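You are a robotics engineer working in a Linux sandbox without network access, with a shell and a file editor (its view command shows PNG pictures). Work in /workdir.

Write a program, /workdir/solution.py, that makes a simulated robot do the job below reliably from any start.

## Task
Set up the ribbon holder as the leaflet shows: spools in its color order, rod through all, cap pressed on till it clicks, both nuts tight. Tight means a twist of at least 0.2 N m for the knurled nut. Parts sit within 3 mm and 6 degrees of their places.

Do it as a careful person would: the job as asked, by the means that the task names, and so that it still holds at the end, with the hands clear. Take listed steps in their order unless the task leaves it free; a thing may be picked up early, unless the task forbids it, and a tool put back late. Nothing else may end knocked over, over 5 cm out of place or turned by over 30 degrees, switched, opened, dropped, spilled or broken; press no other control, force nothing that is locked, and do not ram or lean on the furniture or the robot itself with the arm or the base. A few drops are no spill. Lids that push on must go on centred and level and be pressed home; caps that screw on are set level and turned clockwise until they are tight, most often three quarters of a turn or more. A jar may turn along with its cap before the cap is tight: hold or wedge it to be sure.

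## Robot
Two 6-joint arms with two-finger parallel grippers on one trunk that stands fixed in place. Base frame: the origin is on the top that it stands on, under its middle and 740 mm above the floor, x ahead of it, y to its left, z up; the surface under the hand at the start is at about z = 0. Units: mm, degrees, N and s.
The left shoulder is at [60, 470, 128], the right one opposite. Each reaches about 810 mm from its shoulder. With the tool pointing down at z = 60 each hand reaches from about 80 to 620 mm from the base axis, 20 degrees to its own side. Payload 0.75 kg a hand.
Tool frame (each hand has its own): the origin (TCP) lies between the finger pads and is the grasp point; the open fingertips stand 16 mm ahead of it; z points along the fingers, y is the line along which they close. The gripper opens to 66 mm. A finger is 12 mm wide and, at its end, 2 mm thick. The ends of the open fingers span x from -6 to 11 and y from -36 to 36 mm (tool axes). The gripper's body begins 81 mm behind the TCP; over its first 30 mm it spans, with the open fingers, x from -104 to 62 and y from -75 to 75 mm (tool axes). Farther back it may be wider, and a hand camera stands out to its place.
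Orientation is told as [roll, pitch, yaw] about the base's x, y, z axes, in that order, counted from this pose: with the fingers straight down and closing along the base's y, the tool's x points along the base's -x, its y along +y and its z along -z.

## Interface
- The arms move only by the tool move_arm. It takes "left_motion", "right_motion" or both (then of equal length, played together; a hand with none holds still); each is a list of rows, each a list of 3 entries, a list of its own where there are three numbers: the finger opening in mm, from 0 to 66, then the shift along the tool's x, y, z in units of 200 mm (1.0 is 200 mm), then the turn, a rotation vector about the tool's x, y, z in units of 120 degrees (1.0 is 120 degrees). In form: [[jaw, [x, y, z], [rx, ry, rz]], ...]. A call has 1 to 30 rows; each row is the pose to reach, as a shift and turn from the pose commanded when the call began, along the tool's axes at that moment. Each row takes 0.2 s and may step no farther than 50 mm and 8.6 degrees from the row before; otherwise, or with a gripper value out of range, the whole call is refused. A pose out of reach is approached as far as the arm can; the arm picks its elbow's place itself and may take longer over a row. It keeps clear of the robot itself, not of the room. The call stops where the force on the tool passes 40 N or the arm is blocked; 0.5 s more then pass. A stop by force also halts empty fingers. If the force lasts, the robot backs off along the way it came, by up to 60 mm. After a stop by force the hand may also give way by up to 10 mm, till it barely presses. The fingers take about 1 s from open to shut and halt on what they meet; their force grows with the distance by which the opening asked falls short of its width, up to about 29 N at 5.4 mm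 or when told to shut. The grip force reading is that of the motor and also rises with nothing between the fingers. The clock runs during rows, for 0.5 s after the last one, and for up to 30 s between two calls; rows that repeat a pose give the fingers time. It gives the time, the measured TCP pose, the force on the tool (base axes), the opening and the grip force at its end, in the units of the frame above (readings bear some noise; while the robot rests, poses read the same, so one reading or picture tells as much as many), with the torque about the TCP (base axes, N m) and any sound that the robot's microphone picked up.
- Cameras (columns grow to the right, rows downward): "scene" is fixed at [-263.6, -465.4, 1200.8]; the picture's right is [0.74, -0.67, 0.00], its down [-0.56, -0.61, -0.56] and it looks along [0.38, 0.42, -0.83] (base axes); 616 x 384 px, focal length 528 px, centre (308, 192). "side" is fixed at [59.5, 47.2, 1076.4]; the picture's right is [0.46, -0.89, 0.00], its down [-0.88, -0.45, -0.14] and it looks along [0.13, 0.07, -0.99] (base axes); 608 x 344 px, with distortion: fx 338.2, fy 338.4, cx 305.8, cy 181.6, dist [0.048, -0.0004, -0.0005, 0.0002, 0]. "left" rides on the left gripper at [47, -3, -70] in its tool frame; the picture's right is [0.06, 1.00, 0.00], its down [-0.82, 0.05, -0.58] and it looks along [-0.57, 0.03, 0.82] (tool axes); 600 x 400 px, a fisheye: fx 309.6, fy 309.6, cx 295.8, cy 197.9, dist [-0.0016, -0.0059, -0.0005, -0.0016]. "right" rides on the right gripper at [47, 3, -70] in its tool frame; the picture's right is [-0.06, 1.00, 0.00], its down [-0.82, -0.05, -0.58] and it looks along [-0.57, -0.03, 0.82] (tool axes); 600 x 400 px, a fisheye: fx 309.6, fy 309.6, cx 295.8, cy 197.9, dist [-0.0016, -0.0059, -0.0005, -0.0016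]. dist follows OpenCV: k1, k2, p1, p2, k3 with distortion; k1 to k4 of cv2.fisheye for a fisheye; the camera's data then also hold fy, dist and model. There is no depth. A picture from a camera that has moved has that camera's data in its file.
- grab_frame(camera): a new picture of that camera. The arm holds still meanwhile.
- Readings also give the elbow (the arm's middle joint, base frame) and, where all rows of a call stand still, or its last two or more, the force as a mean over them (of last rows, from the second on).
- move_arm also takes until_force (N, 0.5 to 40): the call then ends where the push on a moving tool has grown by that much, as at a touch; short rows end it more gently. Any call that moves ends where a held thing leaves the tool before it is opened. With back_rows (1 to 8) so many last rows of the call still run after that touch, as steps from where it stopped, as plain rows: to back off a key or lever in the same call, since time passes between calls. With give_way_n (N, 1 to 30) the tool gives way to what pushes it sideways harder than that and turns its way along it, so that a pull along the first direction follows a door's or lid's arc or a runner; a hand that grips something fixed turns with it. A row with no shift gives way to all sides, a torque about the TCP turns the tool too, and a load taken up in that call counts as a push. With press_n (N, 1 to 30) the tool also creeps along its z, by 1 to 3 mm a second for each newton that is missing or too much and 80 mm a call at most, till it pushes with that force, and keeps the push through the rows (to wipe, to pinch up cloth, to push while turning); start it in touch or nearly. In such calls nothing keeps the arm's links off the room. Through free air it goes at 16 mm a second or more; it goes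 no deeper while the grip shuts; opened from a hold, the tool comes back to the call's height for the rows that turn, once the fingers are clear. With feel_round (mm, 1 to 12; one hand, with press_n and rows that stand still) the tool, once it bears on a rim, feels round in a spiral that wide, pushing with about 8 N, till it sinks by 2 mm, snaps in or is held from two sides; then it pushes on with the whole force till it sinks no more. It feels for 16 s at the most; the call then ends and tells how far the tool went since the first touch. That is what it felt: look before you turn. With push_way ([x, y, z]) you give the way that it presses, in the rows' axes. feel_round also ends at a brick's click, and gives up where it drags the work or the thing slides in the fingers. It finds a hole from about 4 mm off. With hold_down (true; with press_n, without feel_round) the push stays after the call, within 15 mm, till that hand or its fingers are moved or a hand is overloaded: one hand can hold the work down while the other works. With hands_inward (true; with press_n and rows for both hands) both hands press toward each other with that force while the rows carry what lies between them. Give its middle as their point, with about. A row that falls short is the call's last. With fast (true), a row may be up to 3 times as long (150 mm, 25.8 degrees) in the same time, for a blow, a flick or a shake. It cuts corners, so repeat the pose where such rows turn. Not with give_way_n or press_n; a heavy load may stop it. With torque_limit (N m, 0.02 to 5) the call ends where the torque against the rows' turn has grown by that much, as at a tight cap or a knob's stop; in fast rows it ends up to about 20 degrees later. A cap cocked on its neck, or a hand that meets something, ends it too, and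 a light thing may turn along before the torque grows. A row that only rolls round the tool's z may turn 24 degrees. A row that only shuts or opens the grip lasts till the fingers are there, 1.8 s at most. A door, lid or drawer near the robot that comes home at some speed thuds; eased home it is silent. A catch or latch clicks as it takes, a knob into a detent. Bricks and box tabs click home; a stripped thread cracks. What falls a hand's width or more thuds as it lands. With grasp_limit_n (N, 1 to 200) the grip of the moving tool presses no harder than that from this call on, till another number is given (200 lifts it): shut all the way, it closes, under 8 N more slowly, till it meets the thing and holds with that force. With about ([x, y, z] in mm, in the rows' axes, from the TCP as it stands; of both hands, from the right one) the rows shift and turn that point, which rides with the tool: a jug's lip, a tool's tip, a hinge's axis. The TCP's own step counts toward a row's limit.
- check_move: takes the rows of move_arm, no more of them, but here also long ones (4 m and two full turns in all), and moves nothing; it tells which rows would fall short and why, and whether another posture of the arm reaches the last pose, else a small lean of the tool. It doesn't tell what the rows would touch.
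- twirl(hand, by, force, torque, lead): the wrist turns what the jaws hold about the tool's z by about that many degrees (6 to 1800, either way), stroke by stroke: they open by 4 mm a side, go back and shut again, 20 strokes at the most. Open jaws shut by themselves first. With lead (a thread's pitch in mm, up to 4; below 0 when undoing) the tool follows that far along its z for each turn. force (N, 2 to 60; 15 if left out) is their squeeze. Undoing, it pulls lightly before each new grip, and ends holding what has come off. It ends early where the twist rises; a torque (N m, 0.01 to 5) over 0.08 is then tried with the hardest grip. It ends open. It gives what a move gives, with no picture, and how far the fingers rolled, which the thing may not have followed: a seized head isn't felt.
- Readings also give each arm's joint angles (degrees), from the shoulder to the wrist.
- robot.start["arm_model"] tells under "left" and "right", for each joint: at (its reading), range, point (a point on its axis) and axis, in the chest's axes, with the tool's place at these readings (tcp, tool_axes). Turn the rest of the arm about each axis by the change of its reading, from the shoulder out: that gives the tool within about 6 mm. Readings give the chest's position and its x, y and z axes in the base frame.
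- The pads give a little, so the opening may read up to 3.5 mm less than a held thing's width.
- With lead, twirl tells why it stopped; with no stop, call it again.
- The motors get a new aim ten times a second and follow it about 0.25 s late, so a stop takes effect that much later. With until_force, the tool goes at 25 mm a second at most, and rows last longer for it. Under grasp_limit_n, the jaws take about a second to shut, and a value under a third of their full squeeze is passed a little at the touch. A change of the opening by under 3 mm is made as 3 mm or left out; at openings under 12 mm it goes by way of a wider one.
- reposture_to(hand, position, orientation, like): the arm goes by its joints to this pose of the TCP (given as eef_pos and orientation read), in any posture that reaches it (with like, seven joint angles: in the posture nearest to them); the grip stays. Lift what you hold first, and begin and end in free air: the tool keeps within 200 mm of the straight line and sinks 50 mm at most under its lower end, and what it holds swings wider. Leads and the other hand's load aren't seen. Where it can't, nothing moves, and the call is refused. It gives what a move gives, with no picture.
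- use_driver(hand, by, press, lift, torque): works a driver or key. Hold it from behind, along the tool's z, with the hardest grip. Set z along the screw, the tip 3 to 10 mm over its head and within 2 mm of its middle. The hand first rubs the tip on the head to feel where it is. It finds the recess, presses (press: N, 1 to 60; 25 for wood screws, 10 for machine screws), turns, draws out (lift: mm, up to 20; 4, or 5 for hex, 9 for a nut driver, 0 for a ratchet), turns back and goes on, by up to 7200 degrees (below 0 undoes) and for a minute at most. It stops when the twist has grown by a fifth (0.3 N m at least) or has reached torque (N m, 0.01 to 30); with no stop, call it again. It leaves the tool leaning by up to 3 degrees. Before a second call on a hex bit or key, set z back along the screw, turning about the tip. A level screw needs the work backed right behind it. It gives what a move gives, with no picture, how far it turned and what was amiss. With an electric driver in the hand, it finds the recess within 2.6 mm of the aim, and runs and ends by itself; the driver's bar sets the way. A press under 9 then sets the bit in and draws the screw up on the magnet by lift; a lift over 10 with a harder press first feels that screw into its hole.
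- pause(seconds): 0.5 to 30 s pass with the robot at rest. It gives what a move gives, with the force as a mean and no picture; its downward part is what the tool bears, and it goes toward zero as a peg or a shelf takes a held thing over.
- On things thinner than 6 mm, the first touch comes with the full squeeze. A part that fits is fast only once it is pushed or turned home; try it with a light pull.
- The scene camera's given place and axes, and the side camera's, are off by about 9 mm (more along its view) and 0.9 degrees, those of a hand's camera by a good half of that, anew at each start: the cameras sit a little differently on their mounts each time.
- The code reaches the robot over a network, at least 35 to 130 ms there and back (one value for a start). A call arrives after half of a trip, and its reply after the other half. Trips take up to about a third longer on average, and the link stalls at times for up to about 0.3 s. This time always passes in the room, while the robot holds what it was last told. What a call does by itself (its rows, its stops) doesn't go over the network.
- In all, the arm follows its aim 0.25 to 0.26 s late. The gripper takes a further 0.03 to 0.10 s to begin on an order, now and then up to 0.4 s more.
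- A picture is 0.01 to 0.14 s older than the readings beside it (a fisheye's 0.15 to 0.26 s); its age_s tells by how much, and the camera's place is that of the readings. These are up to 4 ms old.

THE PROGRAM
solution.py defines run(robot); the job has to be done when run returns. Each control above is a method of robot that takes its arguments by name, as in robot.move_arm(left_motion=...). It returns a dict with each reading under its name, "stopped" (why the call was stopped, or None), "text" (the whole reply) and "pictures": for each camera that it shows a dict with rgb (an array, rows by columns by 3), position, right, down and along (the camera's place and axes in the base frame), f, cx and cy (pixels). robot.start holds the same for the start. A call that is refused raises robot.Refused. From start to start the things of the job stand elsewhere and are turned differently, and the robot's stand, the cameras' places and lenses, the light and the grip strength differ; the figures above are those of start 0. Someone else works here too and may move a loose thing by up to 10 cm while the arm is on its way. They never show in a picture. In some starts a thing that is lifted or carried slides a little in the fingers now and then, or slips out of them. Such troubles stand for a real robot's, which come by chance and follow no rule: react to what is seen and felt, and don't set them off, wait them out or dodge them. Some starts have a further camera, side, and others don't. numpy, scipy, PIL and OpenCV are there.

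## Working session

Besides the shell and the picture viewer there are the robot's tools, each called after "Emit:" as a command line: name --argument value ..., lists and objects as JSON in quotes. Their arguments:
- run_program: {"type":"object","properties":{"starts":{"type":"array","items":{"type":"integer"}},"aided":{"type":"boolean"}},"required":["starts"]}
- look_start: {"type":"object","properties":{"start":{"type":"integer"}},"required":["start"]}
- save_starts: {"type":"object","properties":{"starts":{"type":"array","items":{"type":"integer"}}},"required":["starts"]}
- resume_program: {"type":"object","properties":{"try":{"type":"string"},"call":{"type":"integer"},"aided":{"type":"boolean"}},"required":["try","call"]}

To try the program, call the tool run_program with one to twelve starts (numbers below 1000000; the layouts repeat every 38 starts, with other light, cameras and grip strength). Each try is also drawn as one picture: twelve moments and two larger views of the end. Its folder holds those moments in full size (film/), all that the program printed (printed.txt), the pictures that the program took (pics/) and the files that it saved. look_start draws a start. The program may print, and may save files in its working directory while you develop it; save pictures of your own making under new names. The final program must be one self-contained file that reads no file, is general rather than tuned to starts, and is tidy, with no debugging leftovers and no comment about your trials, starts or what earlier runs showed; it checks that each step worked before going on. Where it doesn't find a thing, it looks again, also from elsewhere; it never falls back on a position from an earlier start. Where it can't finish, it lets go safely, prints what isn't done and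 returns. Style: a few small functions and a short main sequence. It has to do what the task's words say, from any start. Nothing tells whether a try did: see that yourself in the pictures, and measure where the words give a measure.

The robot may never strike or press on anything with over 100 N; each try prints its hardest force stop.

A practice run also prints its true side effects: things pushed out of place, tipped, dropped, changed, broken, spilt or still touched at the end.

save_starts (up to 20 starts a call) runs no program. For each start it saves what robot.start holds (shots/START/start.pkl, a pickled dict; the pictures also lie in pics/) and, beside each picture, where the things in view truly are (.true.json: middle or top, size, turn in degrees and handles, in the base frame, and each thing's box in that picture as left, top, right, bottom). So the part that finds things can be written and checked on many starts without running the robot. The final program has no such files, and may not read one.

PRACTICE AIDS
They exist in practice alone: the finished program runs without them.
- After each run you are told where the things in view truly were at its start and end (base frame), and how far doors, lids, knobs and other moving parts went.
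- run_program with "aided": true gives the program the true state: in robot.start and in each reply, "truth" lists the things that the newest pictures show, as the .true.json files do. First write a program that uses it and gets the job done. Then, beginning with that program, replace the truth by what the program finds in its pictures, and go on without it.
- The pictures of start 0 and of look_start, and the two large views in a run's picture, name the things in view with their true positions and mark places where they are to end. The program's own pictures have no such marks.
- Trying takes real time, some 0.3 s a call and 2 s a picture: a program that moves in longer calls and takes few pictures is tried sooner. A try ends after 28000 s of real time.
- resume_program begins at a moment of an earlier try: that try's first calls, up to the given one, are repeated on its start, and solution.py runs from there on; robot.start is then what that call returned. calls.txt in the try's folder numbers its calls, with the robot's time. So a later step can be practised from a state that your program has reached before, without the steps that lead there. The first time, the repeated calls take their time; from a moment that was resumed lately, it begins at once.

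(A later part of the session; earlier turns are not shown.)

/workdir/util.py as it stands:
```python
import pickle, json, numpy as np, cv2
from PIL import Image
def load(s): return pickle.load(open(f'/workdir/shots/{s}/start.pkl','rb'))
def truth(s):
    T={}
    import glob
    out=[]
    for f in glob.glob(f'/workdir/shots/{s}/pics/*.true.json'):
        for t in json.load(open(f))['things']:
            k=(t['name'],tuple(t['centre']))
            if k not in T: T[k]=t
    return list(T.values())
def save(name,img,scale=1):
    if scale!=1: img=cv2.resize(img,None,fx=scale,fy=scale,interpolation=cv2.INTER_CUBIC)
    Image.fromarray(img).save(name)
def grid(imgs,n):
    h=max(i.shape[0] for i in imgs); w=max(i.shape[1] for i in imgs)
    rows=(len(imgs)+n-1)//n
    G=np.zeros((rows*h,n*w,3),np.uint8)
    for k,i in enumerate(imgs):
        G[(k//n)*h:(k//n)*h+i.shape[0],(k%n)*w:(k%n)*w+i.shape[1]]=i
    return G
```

View /workdir/v/a.png

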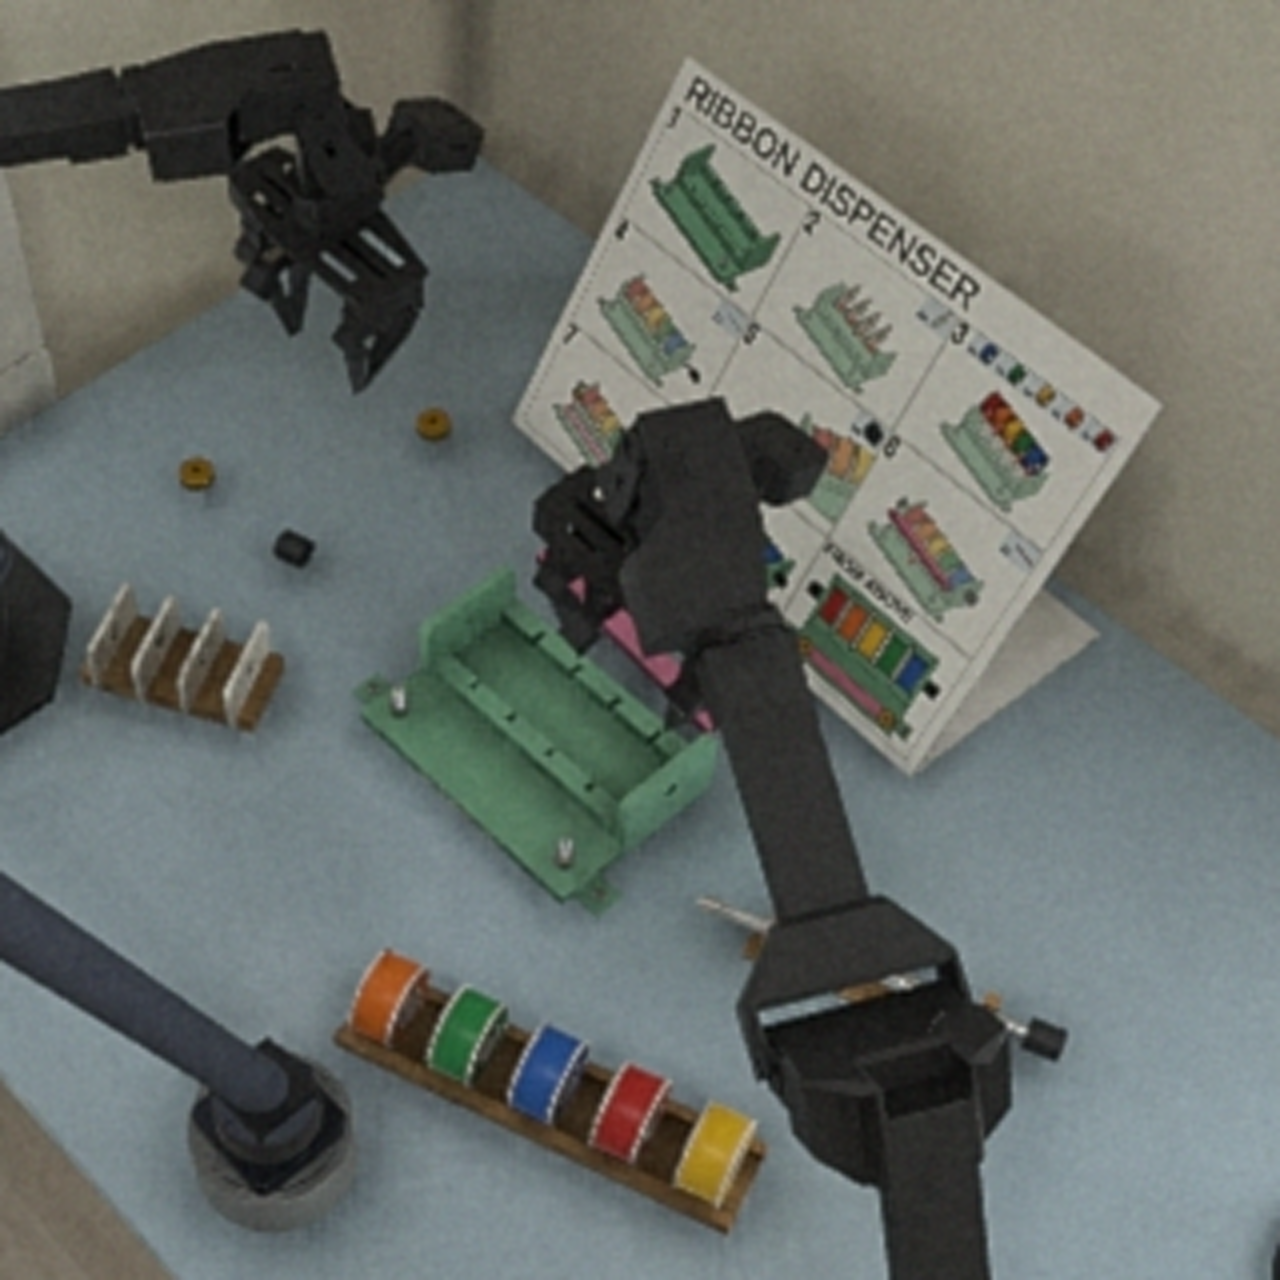

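View /workdir/v/b.png

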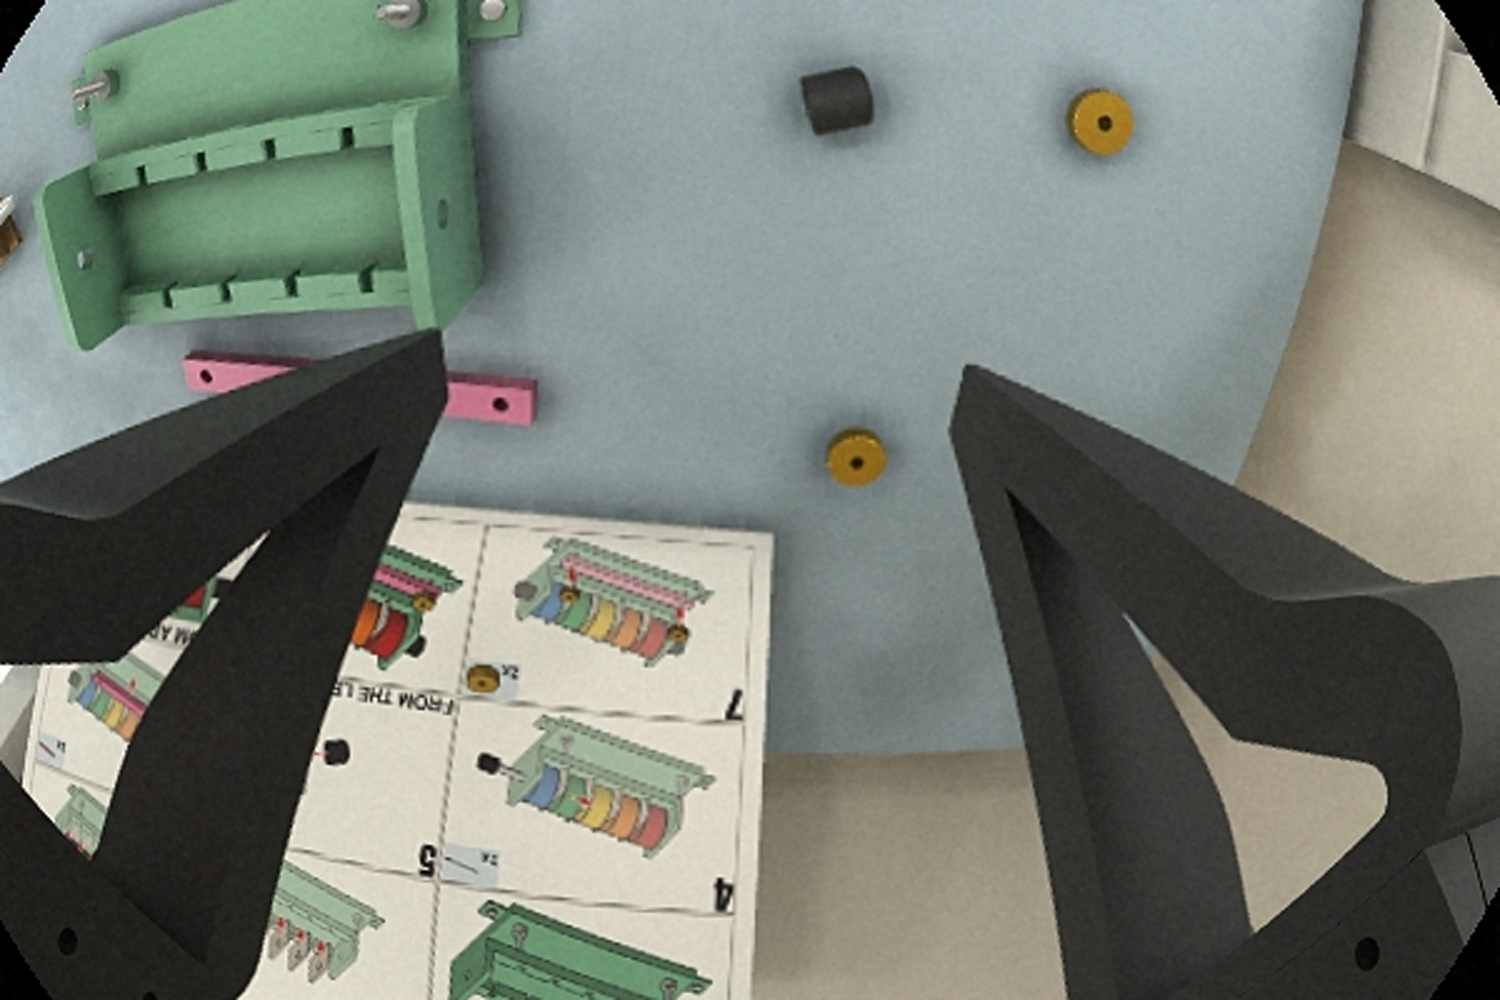

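View /workdir/v/d.png

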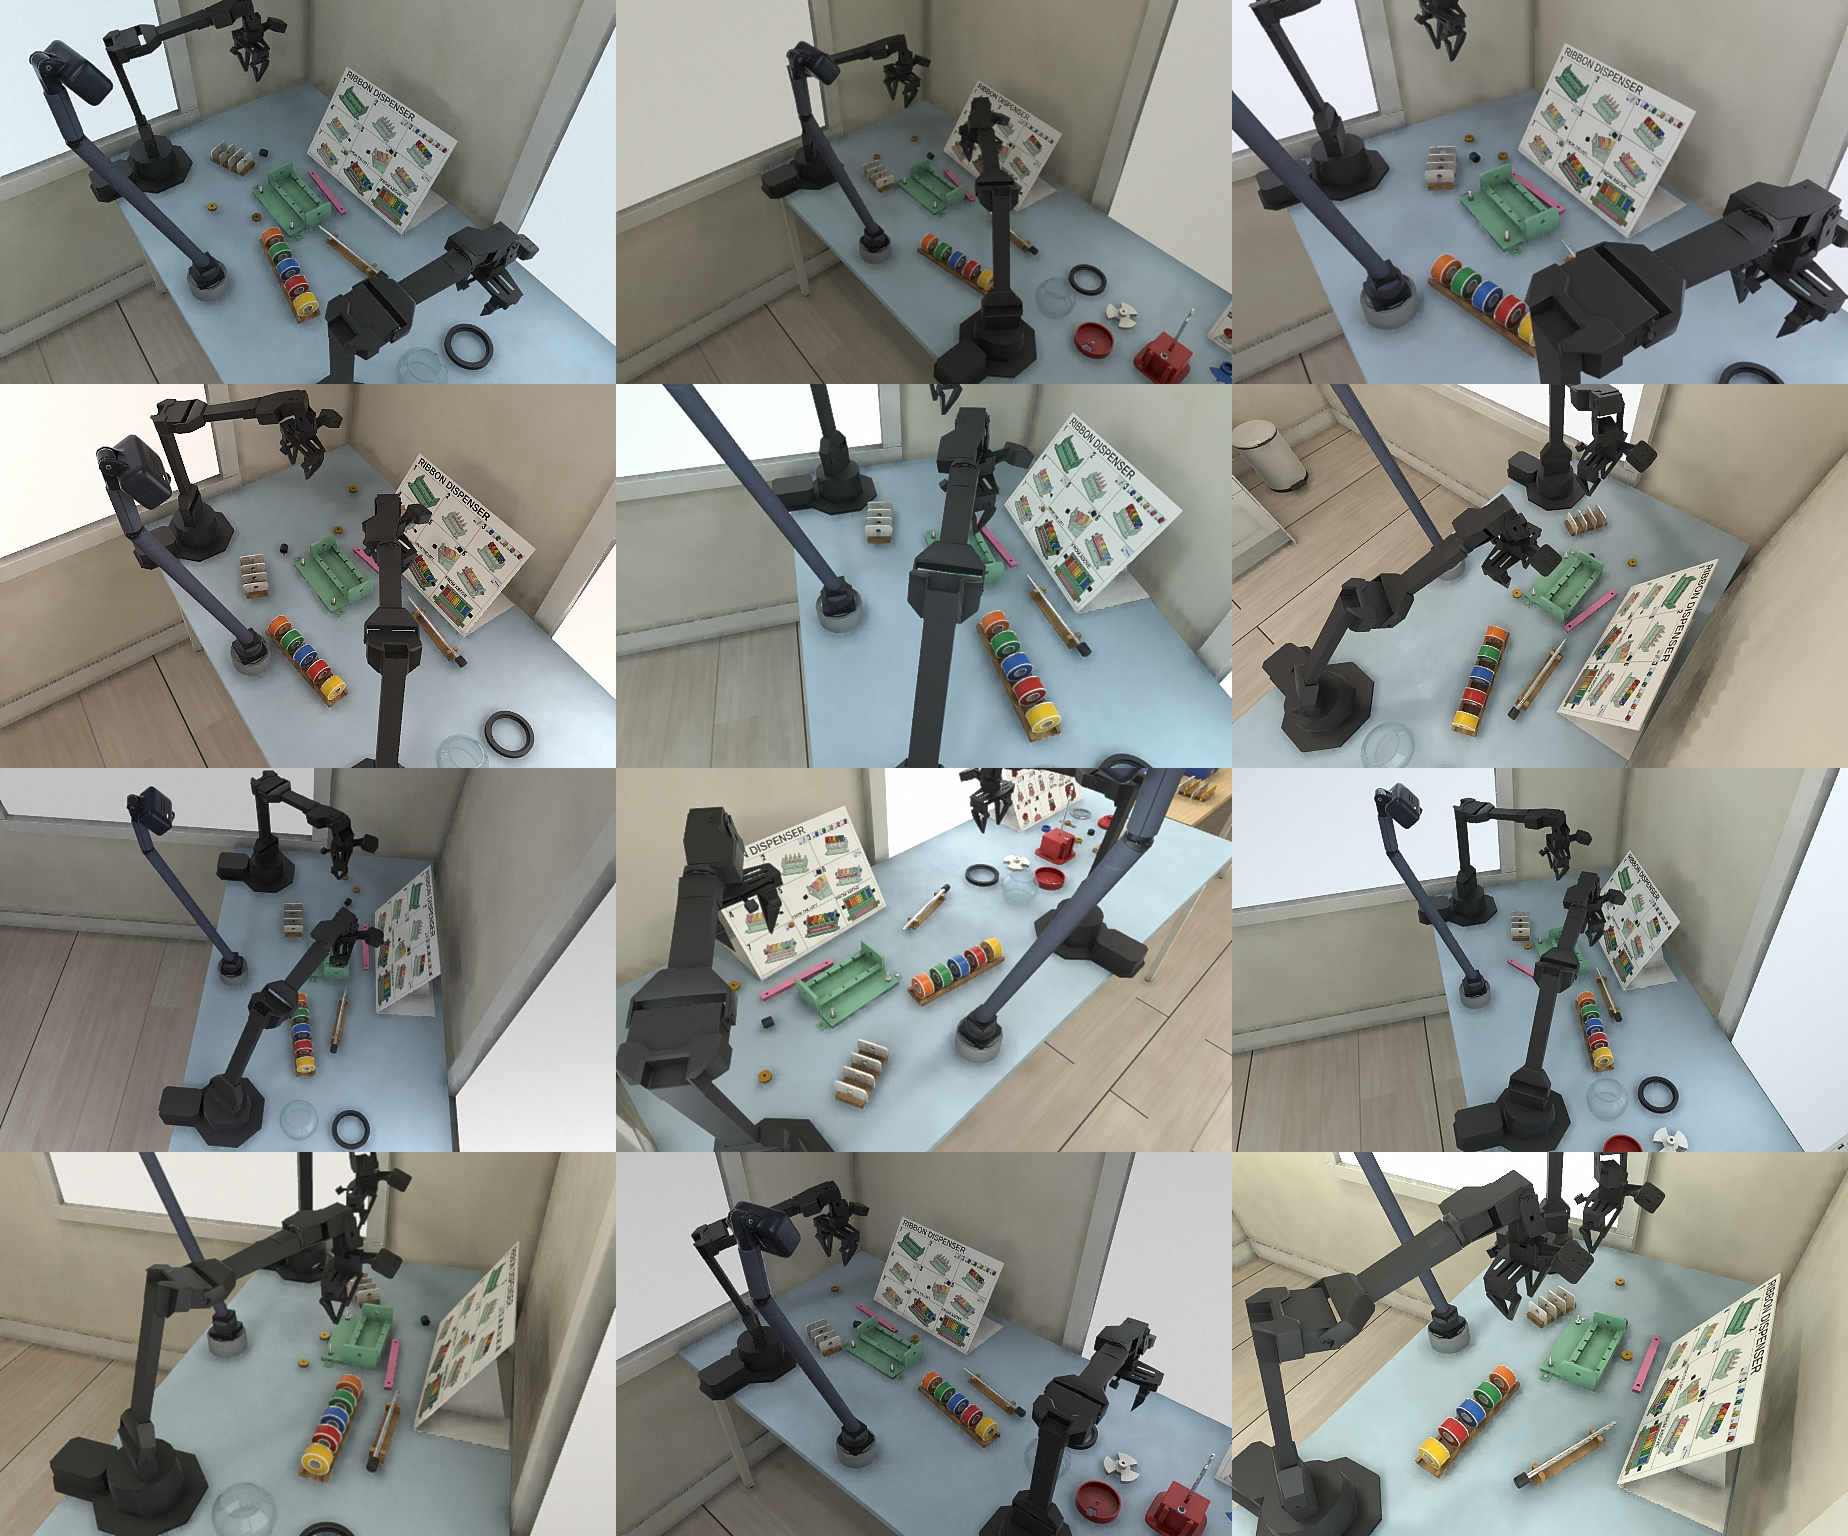

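```bash
cd /workdir; python3 -c "
from util import *
import collections
for i in range(40):
    T=truth(i); s=load(i)
    D=collections.defaultdict(list)
    for t in T: D[t['name']].append(t)
    def f(n): return ' '.join('(%d,%d,%d)'%(t['centre'][0],t['centre'][1],t['yaw']) for t in D[n])
    print(i,'blk',f('divider block'),'crad',f('spool cradle'),'rod',f('spool rod'),'bar',f('guide bar'),'cap',f('rod cap'),'nut',f('knurled nut'),list(s['pictures']), s['arm_model']['left']['point'][0][:2],s['arm_model']['right']['point'][0][:2])
names=collections.defaultdict(set)
for i in range(40):
    for t in truth(i): names[t['name']].add((tuple(t['size']),t['tilt'],t['centre'][2]))
for k,v in names.items(): print(k,v)
"
```

```text
0 blk (183,323,-61) crad (148,-83,-70) rod (355,-167,-158) bar (436,134,-96) cap (309,354,-156) nut (468,377,56) (303,461,140) ['scene', 'right', 'left', 'side'] [60.0, 470.0] [60.0, -470.0]
1 blk  crad  rod (352,-133,-171) bar (434,89,85) cap (364,335,-137) nut (126,225,-128) (211,119,-97) ['scene', 'right', 'left', 'side'] [60.0, 470.0] [60.0, -470.0]
2 blk  crad  rod (382,-214,175) bar (420,71,78) cap (447,261,-171) nut (474,390,-97) (288,389,-45) ['scene', 'right', 'left', 'side'] [60.0, 470.0] [60.0, -470.0]
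3 blk  crad  rod (349,-162,174) bar (415,139,-83) cap (360,342,-171) nut (426,310,-45) (393,433,63) ['scene', 'right', 'left', 'side'] [60.0, 470.0] [60.0, -470.0]
4 blk  crad  rod (449,-187,177) bar (450,72,97) cap (254,276,149) nut (436,256,-138) (579,384,-172) ['scene', 'right', 'left', 'side'] [60.0, 470.0] [60.0, -470.0]
5 blk  crad (317,-244,-88) rod (461,-127,-174) bar (423,141,-81) cap (409,308,-135) nut (512,366,-92) (409,442,74) ['scene', 'right', 'left', 'side'] [60.0, 470.0] [60.0, -470.0]
6 blk  crad (318,-193,-67) rod (434,-103,-178) bar (432,138,-104) cap (330,288,168) nut (443,351,4) (230,51,109) ['scene', 'right', 'left', 'side'] [60.0, 470.0] [60.0, -470.0]
7 blk  crad (251,-212,-79) rod (370,-149,172) bar (447,149,-87) cap (377,344,160) nut (406,410,-141) (360,470,110) ['scene', 'right', 'left', 'side'] [60.0, 470.0] [60.0, -470.0]
8 blk  crad  rod (408,-235,-166) bar (429,186,86) cap (357,310,176) nut (241,383,-50) (512,314,-44) ['scene', 'right', 'left', 'side'] [60.0, 470.0] [60.0, -470.0]
9 blk (223,297,-104) crad  rod (414,-109,177) bar (197,60,125) cap (427,322,-173) nut (224,191,170) (434,240,125) ['scene', 'right', 'left', 'side'] [60.0, 470.0] [60.0, -470.0]
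10 blk  crad (349,-217,-91) rod (454,-190,178) bar (423,43,-85) cap (472,247,-152) nut (231,102,-173) (215,-21,-145) ['scene', 'right', 'left', 'side'] [60.0, 470.0] [60.0, -470.0]
11 blk  crad  rod (389,-145,170) bar (427,346,84) cap (357,366,-149) nut (428,177,-133) (450,576,-169) ['scene', 'right', 'left', 'side'] [60.0, 470.0] [60.0, -470.0]
12 blk (183,214,-112) crad (189,-183,-96) rod (405,-165,151) bar (471,146,-88) cap (374,245,-171) nut (420,143,-66) (307,420,52) ['scene', 'right', 'left', 'side'] [60.0, 470.0] [60.0, -470.0]
13 blk  crad  rod (378,-107,161) bar (405,155,87) cap (480,275,150) nut (437,360,158) (153,173,45) ['scene', 'right', 'left', 'side'] [60.0, 470.0] [60.0, -470.0]
14 blk  crad (238,-231,-106) rod (389,-254,169) bar (436,74,-98) cap (338,344,179) nut (565,318,101) (423,439,-159) ['scene', 'right', 'left', 'side'] [60.0, 470.0] [60.0, -470.0]
15 blk  crad  rod (430,-125,179) bar (586,322,22) cap (474,246,-154) nut (35,241,127) (124,124,-34) ['scene', 'right', 'left', 'side'] [60.0, 470.0] [60.0, -470.0]
16 blk  crad (295,-221,-73) rod (428,-239,173) bar (411,59,-83) cap (369,255,-173) nut (125,243,68) (538,381,75) ['scene', 'right', 'left', 'side'] [60.0, 470.0] [60.0, -470.0]
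17 blk (283,336,-80) crad (307,-173,-110) rod (430,-159,171) bar (447,171,-94) cap (374,266,-179) nut (456,371,-24) (169,237,-160) ['scene', 'right', 'left', 'side'] [60.0, 470.0] [60.0, -470.0]
18 blk (211,236,-84) crad (312,-201,-65) rod (436,-163,176) bar (431,93,-75) cap (482,276,-172) nut (571,358,-32) (406,248,90) ['scene', 'right', 'left', 'side'] [60.0, 470.0] [60.0, -470.0]
19 blk  crad (306,-225,-64) rod (443,-76,173) bar (388,233,7) cap (466,296,174) nut (223,184,-174) (202,7,-54) ['scene', 'right', 'left', 'side'] [60.0, 470.0] [60.0, -470.0]
20 blk  crad  rod (428,-110,-171) bar (407,138,-90) cap (431,356,175) nut (217,198,114) (479,351,19) ['scene', 'right', 'left', 'side'] [60.0, 470.0] [60.0, -470.0]
21 blk  crad  rod (425,-201,173) bar (291,-187,-67) cap (417,294,-170) nut (138,254,179) (293,-18,-109) ['scene', 'right', 'left', 'side'] [60.0, 470.0] [60.0, -470.0]
22 blk  crad (258,-146,-61) rod (406,-226,171) bar (452,204,-89) cap (395,285,-167) nut (206,47,-120) (584,299,-91) ['scene', 'right', 'left', 'side'] [60.0, 470.0] [60.0, -470.0]
23 blk  crad (164,-83,-90) rod (350,-234,-152) bar (124,120,2) cap (453,311,-143) nut (151,203,-134) (225,286,-165) ['scene', 'right', 'left', 'side'] [60.0, 470.0] [60.0, -470.0]
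24 blk  crad  rod (459,-190,175) bar (370,-67,-116) cap (460,204,-158) nut (310,421,123) (267,329,33) ['scene', 'right', 'left', 'side'] [60.0, 470.0] [60.0, -470.0]
25 blk  crad (297,-228,-121) rod (433,-181,177) bar (437,81,102) cap (269,273,-170) nut (555,404,-95) (171,134,-1) ['scene', 'right', 'left', 'side'] [60.0, 470.0] [60.0, -470.0]
26 blk (216,268,-96) crad (145,-127,-112) rod (383,-234,166) bar (507,385,-46) cap (313,235,-144) nut (435,183,161) (476,266,139) ['scene', 'right', 'left', 'side'] [60.0, 470.0] [60.0, -470.0]
27 blk  crad  rod (368,-172,171) bar (436,179,-101) cap (294,323,-166) nut (318,271,-144) (339,365,170) ['scene', 'right', 'left', 'side'] [60.0, 470.0] [60.0, -470.0]
28 blk (281,367,-64) crad (178,-80,-94) rod (467,-225,-179) bar (433,46,111) cap (373,304,-147) nut (556,353,117) (88,157,35) ['scene', 'right', 'left', 'side'] [60.0, 470.0] [60.0, -470.0]
29 blk  crad (338,-143,-101) rod (438,-180,-174) bar (197,1,-92) cap (446,233,-163) nut (266,283,-126) (402,467,-171) ['scene', 'right', 'left', 'side'] [60.0, 470.0] [60.0, -470.0]
30 blk (290,357,-109) crad (200,-100,-69) rod (465,-135,-177) bar (350,-137,100) cap (293,254,156) nut (411,145,-95) (230,101,-24) ['scene', 'right', 'left', 'side'] [60.0, 470.0] [60.0, -470.0]
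31 blk (285,365,-72) crad (292,-166,-76) rod (389,-222,180) bar (435,25,105) cap (369,273,153) nut (141,220,172) (383,433,59) ['scene', 'right', 'left', 'side'] [60.0, 470.0] [60.0, -470.0]
32 blk (189,203,-85) crad (262,-213,-86) rod (402,-210,167) bar (435,41,-87) cap (339,311,179) nut (487,407,60) (264,309,-66) ['scene', 'right', 'left', 'side'] [60.0, 470.0] [60.0, -470.0]
33 blk  crad (298,-198,-103) rod (413,-135,-179) bar (437,156,-88) cap (368,249,163) nut (496,269,-163) (449,342,-43) ['scene', 'right', 'left', 'side'] [60.0, 470.0] [60.0, -470.0]
34 blk  crad (172,-151,-92) rod (431,-84,-178) bar (318,-224,84) cap (302,268,-179) nut (398,246,38) (319,327,12) ['scene', 'right', 'left', 'side'] [60.0, 470.0] [60.0, -470.0]
35 blk  crad (268,-242,-87) rod (419,-213,155) bar (310,-34,-7) cap (229,263,-163) nut (425,73,118) (427,355,169) ['scene', 'right', 'left', 'side'] [60.0, 470.0] [60.0, -470.0]
36 blk (191,245,-121) crad (155,-127,-92) rod (350,-211,162) bar (457,1,-83) cap (388,345,-135) nut (369,431,66) (217,101,-90) ['scene', 'right', 'left', 'side'] [60.0, 470.0] [60.0, -470.0]
37 blk  crad  rod (348,-163,-154) bar (423,82,-88) cap (318,243,174) nut (420,371,-134) (363,421,-92) ['scene', 'right', 'left', 'side'] [60.0, 470.0] [60.0, -470.0]
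38 blk  crad  rod (355,-167,-158) bar (436,134,-96) cap (309,354,-156) nut (468,377,56) (303,461,140) ['scene', 'right', 'left', 'side'] [60.0, 470.0] [60.0, -470.0]
39 blk  crad  rod (352,-133,-171) bar (434,89,85) cap (364,335,-137) nut (126,225,-128) (211,119,-97) ['scene', 'right', 'left', 'side'] [60.0, 470.0] [60.0, -470.0]
spool divider {((4.0, 69.0, 44.0), 0, 27.0)}
small ribbon spool {((56.0, 56.0, 28.0), 90, 33.0)}
spool rod {((22.0, 22.0, 242.0), 90, 22.0)}
guide bar {((194.0, 18.0, 11.0), 0, 6.0)}
rod cap {((22.0, 22.0, 24.0), 90, 11.0)}
knurled nut {((27.0, 27.0, 13.0), 0, 7.0)}
divider block {((130.0, 60.0, 16.0), 0, 8.0)}
spool cradle {((270.0, 60.0, 14.0), 0, 7.0)}
globe collar {((109.0, 109.0, 15.0), 0, 8.0)}
globe {((114.0, 114.0, 90.0), 0, 45.0)}
rod rest {((170.0, 32.0, 24.0), 0, 12.0)}
leaflet {((420.0, 193.0, 265.0), 0, 133.0)}
pocket wheel {((85.0, 82.0, 26.0), 0, 13.0)}
```

```bash
cd /workdir; python3 -c "
from util import *
for i in range(40):
    s=load(i)
    print(i,s['left_eef_pos'],s['left_orientation'],s['right_eef_pos'],s['right_orientation'],[(c,p['rgb'].shape[:2],p['f'],p.get('model')) for c,p in s['pictures'].items() if c!='side'], s['pictures']['scene']['position'])
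save('v/d.png',grid([load(i)['pictures']['scene']['rgb'] for i in range(13,25)],3))
save('v/e.png',grid([load(i)['pictures']['scene']['rgb'] for i in range(25,37)],3))
"
```

```text
0 [326.8, 314.8, 236.5] [0.3, 0.4, 0.0] [290.5, -8.5, 236.4] [-0.2, 0.1, 0.0] [('scene', (384, 616), 527.5, None), ('right', (400, 600), 309.6, 'fisheye'), ('left', (400, 600), 309.6, 'fisheye')] [-263.6 -465.4 1200.8]
1 [381.4, 394.2, 275.6] [0.0, 0.6, 0.0] [396.2, -470.0, 205.0] [-0.1, 0.4, 0.2] [('scene', (384, 616), 527.5, None), ('right', (400, 600), 309.6, 'fisheye'), ('left', (400, 600), 309.6, 'fisheye')] [-215.9 -751.6 1146.7]
2 [320.0, 269.8, 302.3] [0.3, 0.5, 0.0] [347.1, -70.7, 233.2] [-0.7, 0.5, 0.1] [('scene', (384, 616), 527.5, None), ('right', (400, 600), 309.6, 'fisheye'), ('left', (400, 600), 309.6, 'fisheye')] [-618.2 -956.7 1239.8]
3 [323.8, 370.2, 305.1] [0.2, 0.4, 0.0] [395.7, -470.8, 204.4] [-0.2, 0.6, 0.1] [('scene', (384, 616), 527.5, None), ('right', (400, 600), 309.6, 'fisheye'), ('left', (400, 600), 309.6, 'fisheye')] [-118.7 -687.2  785.2]
4 [316.1, 275.1, 298.4] [0.4, 0.5, 0.0] [345.7, -76.4, 233.7] [-0.6, 0.6, 0.2] [('scene', (384, 616), 527.5, None), ('right', (400, 600), 309.6, 'fisheye'), ('left', (400, 600), 309.6, 'fisheye')] [-220.8 -662.6 1199. ]
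5 [305.2, 286.6, 333.7] [0.3, 0.2, 0.0] [290.0, -13.6, 233.0] [-0.7, 0.5, 0.1] [('scene', (384, 616), 438.2, None), ('right', (400, 600), 309.6, 'fisheye'), ('left', (400, 600), 309.6, 'fisheye')] [  29.3 -644.5  786.3]
6 [315.5, 274.9, 320.0] [0.4, 0.5, 0.0] [290.1, -8.2, 233.0] [-0.7, 0.4, 0.1] [('scene', (384, 616), 353.2, None), ('right', (400, 600), 309.6, 'fisheye'), ('left', (400, 600), 309.6, 'fisheye')] [ 588.4 -317.8  896. ]
7 [331.8, 255.8, 284.6] [0.4, 0.5, 0.0] [350.8, -51.4, 234.1] [-0.5, 0.4, 0.1] [('scene', (384, 616), 527.5, None), ('right', (400, 600), 309.6, 'fisheye'), ('left', (400, 600), 309.6, 'fisheye')] [ 301.1 -916.5 1519.3]
8 [294.5, 297.7, 314.0] [0.3, 0.3, -0.1] [396.2, -469.8, 204.7] [0.0, 0.6, -0.1] [('scene', (384, 616), 440.1, None), ('right', (400, 600), 309.6, 'fisheye'), ('left', (400, 600), 309.6, 'fisheye')] [-317.   481.6  814. ]
9 [337.3, 248.6, 270.5] [0.4, 0.4, 0.0] [349.2, -58.6, 233.2] [-0.7, 0.5, 0.1] [('scene', (384, 616), 527.5, None), ('right', (400, 600), 309.6, 'fisheye'), ('left', (400, 600), 309.6, 'fisheye')] [ -106.4 -1182.6  1263.4]
10 [293.5, 199.4, 287.8] [0.5, 0.4, 0.1] [337.0, -109.3, 234.6] [-0.6, 0.5, 0.1] [('scene', (384, 616), 527.5, None), ('right', (400, 600), 309.6, 'fisheye'), ('left', (400, 600), 309.6, 'fisheye')] [ 568.2 -983.8  809.2]
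11 [304.9, 359.5, 293.6] [0.2, 0.4, -0.1] [396.1, -469.9, 204.7] [0.1, 0.5, -0.2] [('scene', (384, 616), 527.5, None), ('right', (400, 600), 309.6, 'fisheye'), ('left', (400, 600), 309.6, 'fisheye')] [-534.4 -663.3 1093.2]
12 [297.2, 193.0, 265.0] [0.4, 0.4, -0.1] [274.7, -94.1, 287.3] [-0.6, 0.3, 0.1] [('scene', (384, 616), 408.2, None), ('right', (400, 600), 309.6, 'fisheye'), ('left', (400, 600), 309.6, 'fisheye')] [ 551.2 -567.6  731. ]
13 [302.1, 290.5, 338.8] [0.3, 0.3, 0.0] [395.9, -470.0, 204.9] [-0.1, 0.5, 0.2] [('scene', (384, 616), 527.3, None), ('right', (400, 600), 309.6, 'fisheye'), ('left', (400, 600), 309.6, 'fisheye')] [-137.9 -593.2  813.8]
14 [296.5, 195.0, 305.2] [0.4, 0.4, 0.0] [348.6, -65.9, 233.7] [-0.6, 0.5, 0.1] [('scene', (384, 616), 527.5, None), ('right', (400, 600), 309.6, 'fisheye'), ('left', (400, 600), 309.6, 'fisheye')] [-267.2 -656.6 1112.8]
15 [290.0, 301.9, 298.2] [0.3, 0.4, -0.1] [352.3, -39.0, 232.6] [-0.6, 0.4, 0.0] [('scene', (384, 616), 527.5, None), ('right', (400, 600), 309.6, 'fisheye'), ('left', (400, 600), 309.6, 'fisheye')] [ 512.7 -742.  1229.5]
16 [271.7, 228.0, 331.0] [0.4, 0.3, 0.0] [289.3, -17.5, 233.1] [-0.7, 0.5, 0.2] [('scene', (384, 616), 390.4, None), ('right', (400, 600), 309.6, 'fisheye'), ('left', (400, 600), 309.6, 'fisheye')] [ 464.9 -718.4  676.5]
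17 [375.2, 347.2, 262.9] [0.3, 0.4, 0.0] [290.0, -14.9, 233.5] [-0.7, 0.3, 0.0] [('scene', (384, 616), 527.5, None), ('right', (400, 600), 309.6, 'fisheye'), ('left', (400, 600), 309.6, 'fisheye')] [-152.  -824.3  925.7]
18 [292.7, 199.6, 276.1] [0.4, 0.3, -0.1] [287.1, -43.4, 265.9] [-0.8, 0.4, 0.1] [('scene', (384, 616), 384.1, None), ('right', (400, 600), 309.6, 'fisheye'), ('left', (400, 600), 309.6, 'fisheye')] [598.5 456.5 938.5]
19 [298.1, 192.2, 284.4] [0.5, 0.3, 0.0] [345.5, -79.6, 233.6] [-0.7, 0.5, 0.1] [('scene', (384, 616), 527.5, None), ('right', (400, 600), 309.6, 'fisheye'), ('left', (400, 600), 309.6, 'fisheye')] [-217.  -629.1  711.2]
20 [359.4, 434.6, 264.3] [0.0, 0.4, 0.0] [396.0, -470.4, 204.5] [-0.1, 0.6, 0.2] [('scene', (384, 616), 527.5, None), ('right', (400, 600), 309.6, 'fisheye'), ('left', (400, 600), 309.6, 'fisheye')] [-527.1 -824.   892.8]
21 [274.3, 316.4, 352.2] [0.2, 0.3, 0.0] [395.9, -469.5, 204.2] [0.0, 0.6, 0.2] [('scene', (384, 616), 514.5, None), ('right', (400, 600), 309.6, 'fisheye'), ('left', (400, 600), 309.6, 'fisheye')] [ -84.6 -599.2  877.5]
22 [301.0, 187.8, 268.1] [0.6, 0.4, 0.0] [340.6, -96.8, 234.0] [-0.6, 0.4, 0.0] [('scene', (384, 616), 527.5, None), ('right', (400, 600), 309.6, 'fisheye'), ('left', (400, 600), 309.6, 'fisheye')] [-149.5 -564.7  692.1]
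23 [311.8, 279.9, 330.6] [0.3, 0.3, 0.0] [290.2, -11.9, 232.8] [-0.8, 0.4, 0.1] [('scene', (384, 616), 527.5, None), ('right', (400, 600), 309.6, 'fisheye'), ('left', (400, 600), 309.6, 'fisheye')] [-255.  -857.6  931.5]
24 [377.1, 403.7, 300.6] [0.1, 0.5, -0.1] [351.3, -49.9, 233.2] [-0.7, 0.5, 0.1] [('scene', (384, 616), 440.1, None), ('right', (400, 600), 309.6, 'fisheye'), ('left', (400, 600), 309.6, 'fisheye')] [-108.8 -580.1  789. ]
25 [419.3, 314.5, 235.7] [0.3, 0.5, -0.1] [289.7, -15.9, 233.9] [-0.7, 0.4, 0.1] [('scene', (384, 616), 474.4, None), ('right', (400, 600), 309.6, 'fisheye'), ('left', (400, 600), 309.6, 'fisheye')] [  59.3 -728.8  730.4]
26 [334.3, 251.3, 235.8] [0.3, 0.5, 0.0] [285.9, -48.8, 271.0] [-0.8, 0.4, 0.1] [('scene', (384, 616), 527.5, None), ('right', (400, 600), 309.6, 'fisheye'), ('left', (400, 600), 309.6, 'fisheye')] [-208.1 -690.3 1147. ]
27 [279.2, 219.2, 330.4] [0.4, 0.3, 0.1] [395.8, -470.3, 204.3] [-0.1, 0.6, 0.2] [('scene', (384, 616), 475.6, None), ('right', (400, 600), 309.6, 'fisheye'), ('left', (400, 600), 309.6, 'fisheye')] [-213.6 -459.   934.5]
28 [332.8, 254.3, 235.9] [0.4, 0.4, 0.0] [352.7, -40.3, 236.4] [-0.1, 0.0, 0.0] [('scene', (384, 616), 527.5, None), ('right', (400, 600), 309.6, 'fisheye'), ('left', (400, 600), 309.6, 'fisheye')] [-250.1 -585.1  639.5]
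29 [313.0, 278.5, 317.5] [0.4, 0.4, 0.0] [351.7, -45.1, 232.9] [-0.7, 0.5, 0.1] [('scene', (384, 616), 451.3, None), ('right', (400, 600), 309.6, 'fisheye'), ('left', (400, 600), 309.6, 'fisheye')] [ 129.  -499.3  931.6]
30 [322.0, 267.4, 236.5] [0.3, 0.2, -0.1] [289.5, -15.7, 233.5] [-0.7, 0.4, 0.1] [('scene', (384, 616), 527.5, None), ('right', (400, 600), 309.6, 'fisheye'), ('left', (400, 600), 309.6, 'fisheye')] [-345.  -764.1  862. ]
31 [327.3, 261.4, 283.9] [0.4, 0.4, -0.1] [288.8, -24.7, 233.7] [-0.7, 0.5, 0.1] [('scene', (384, 616), 527.5, None), ('right', (400, 600), 309.6, 'fisheye'), ('left', (400, 600), 309.6, 'fisheye')] [-338.2 -747.3 1488.2]
32 [342.7, 240.5, 236.3] [0.4, 0.4, 0.0] [284.9, -55.5, 271.1] [-0.6, 0.3, 0.0] [('scene', (384, 616), 527.5, None), ('right', (400, 600), 309.6, 'fisheye'), ('left', (400, 600), 309.6, 'fisheye')] [-375.4 -549.  1154.2]
33 [286.3, 208.8, 293.4] [0.5, 0.4, -0.1] [284.0, -61.0, 279.3] [-0.7, 0.4, 0.1] [('scene', (384, 616), 419.7, None), ('right', (400, 600), 309.6, 'fisheye'), ('left', (400, 600), 309.6, 'fisheye')] [ 358.3 -586.7  824.4]
34 [426.0, 414.9, 235.3] [0.1, 0.7, 0.0] [351.0, -49.9, 233.9] [-0.6, 0.4, 0.1] [('scene', (384, 616), 527.5, None), ('right', (400, 600), 309.6, 'fisheye'), ('left', (400, 600), 309.6, 'fisheye')] [-255.5 -843.7  887.6]
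35 [322.4, 147.0, 264.8] [0.6, 0.4, 0.0] [341.4, -94.7, 233.7] [-0.7, 0.5, 0.0] [('scene', (384, 616), 527.5, None), ('right', (400, 600), 309.6, 'fisheye'), ('left', (400, 600), 309.6, 'fisheye')] [-477.  -852.8  835.9]
36 [382.1, 288.1, 235.7] [0.3, 0.5, 0.0] [291.6, -2.6, 216.6] [-2.4, 1.2, 0.1] [('scene', (384, 616), 527.5, None), ('right', (400, 600), 309.6, 'fisheye'), ('left', (400, 600), 309.6, 'fisheye')] [-263.1 -630.9 1128.4]
37 [277.3, 314.3, 311.2] [0.4, 0.3, 0.0] [395.8, -470.3, 204.4] [-0.2, 0.6, -0.1] [('scene', (384, 616), 484.9, None), ('right', (400, 600), 309.6, 'fisheye'), ('left', (400, 600), 309.6, 'fisheye')] [-372.7 -485.   816.9]
38 [316.7, 412.4, 318.2] [0.2, 0.4, 0.0] [395.6, -470.0, 204.4] [-0.1, 0.6, 0.0] [('scene', (384, 616), 517.1, None), ('right', (400, 600), 309.6, 'fisheye'), ('left', (400, 600), 309.6, 'fisheye')] [-179.3 -593.3  820.1]
39 [276.1, 368.5, 352.8] [0.0, 0.3, -0.1] [396.2, -470.0, 204.8] [-0.1, 0.5, 0.2] [('scene', (384, 616), 497.1, None), ('right', (400, 600), 309.6, 'fisheye'), ('left', (400, 600), 309.6, 'fisheye')] [-100.9 -571.2  867.8]
```

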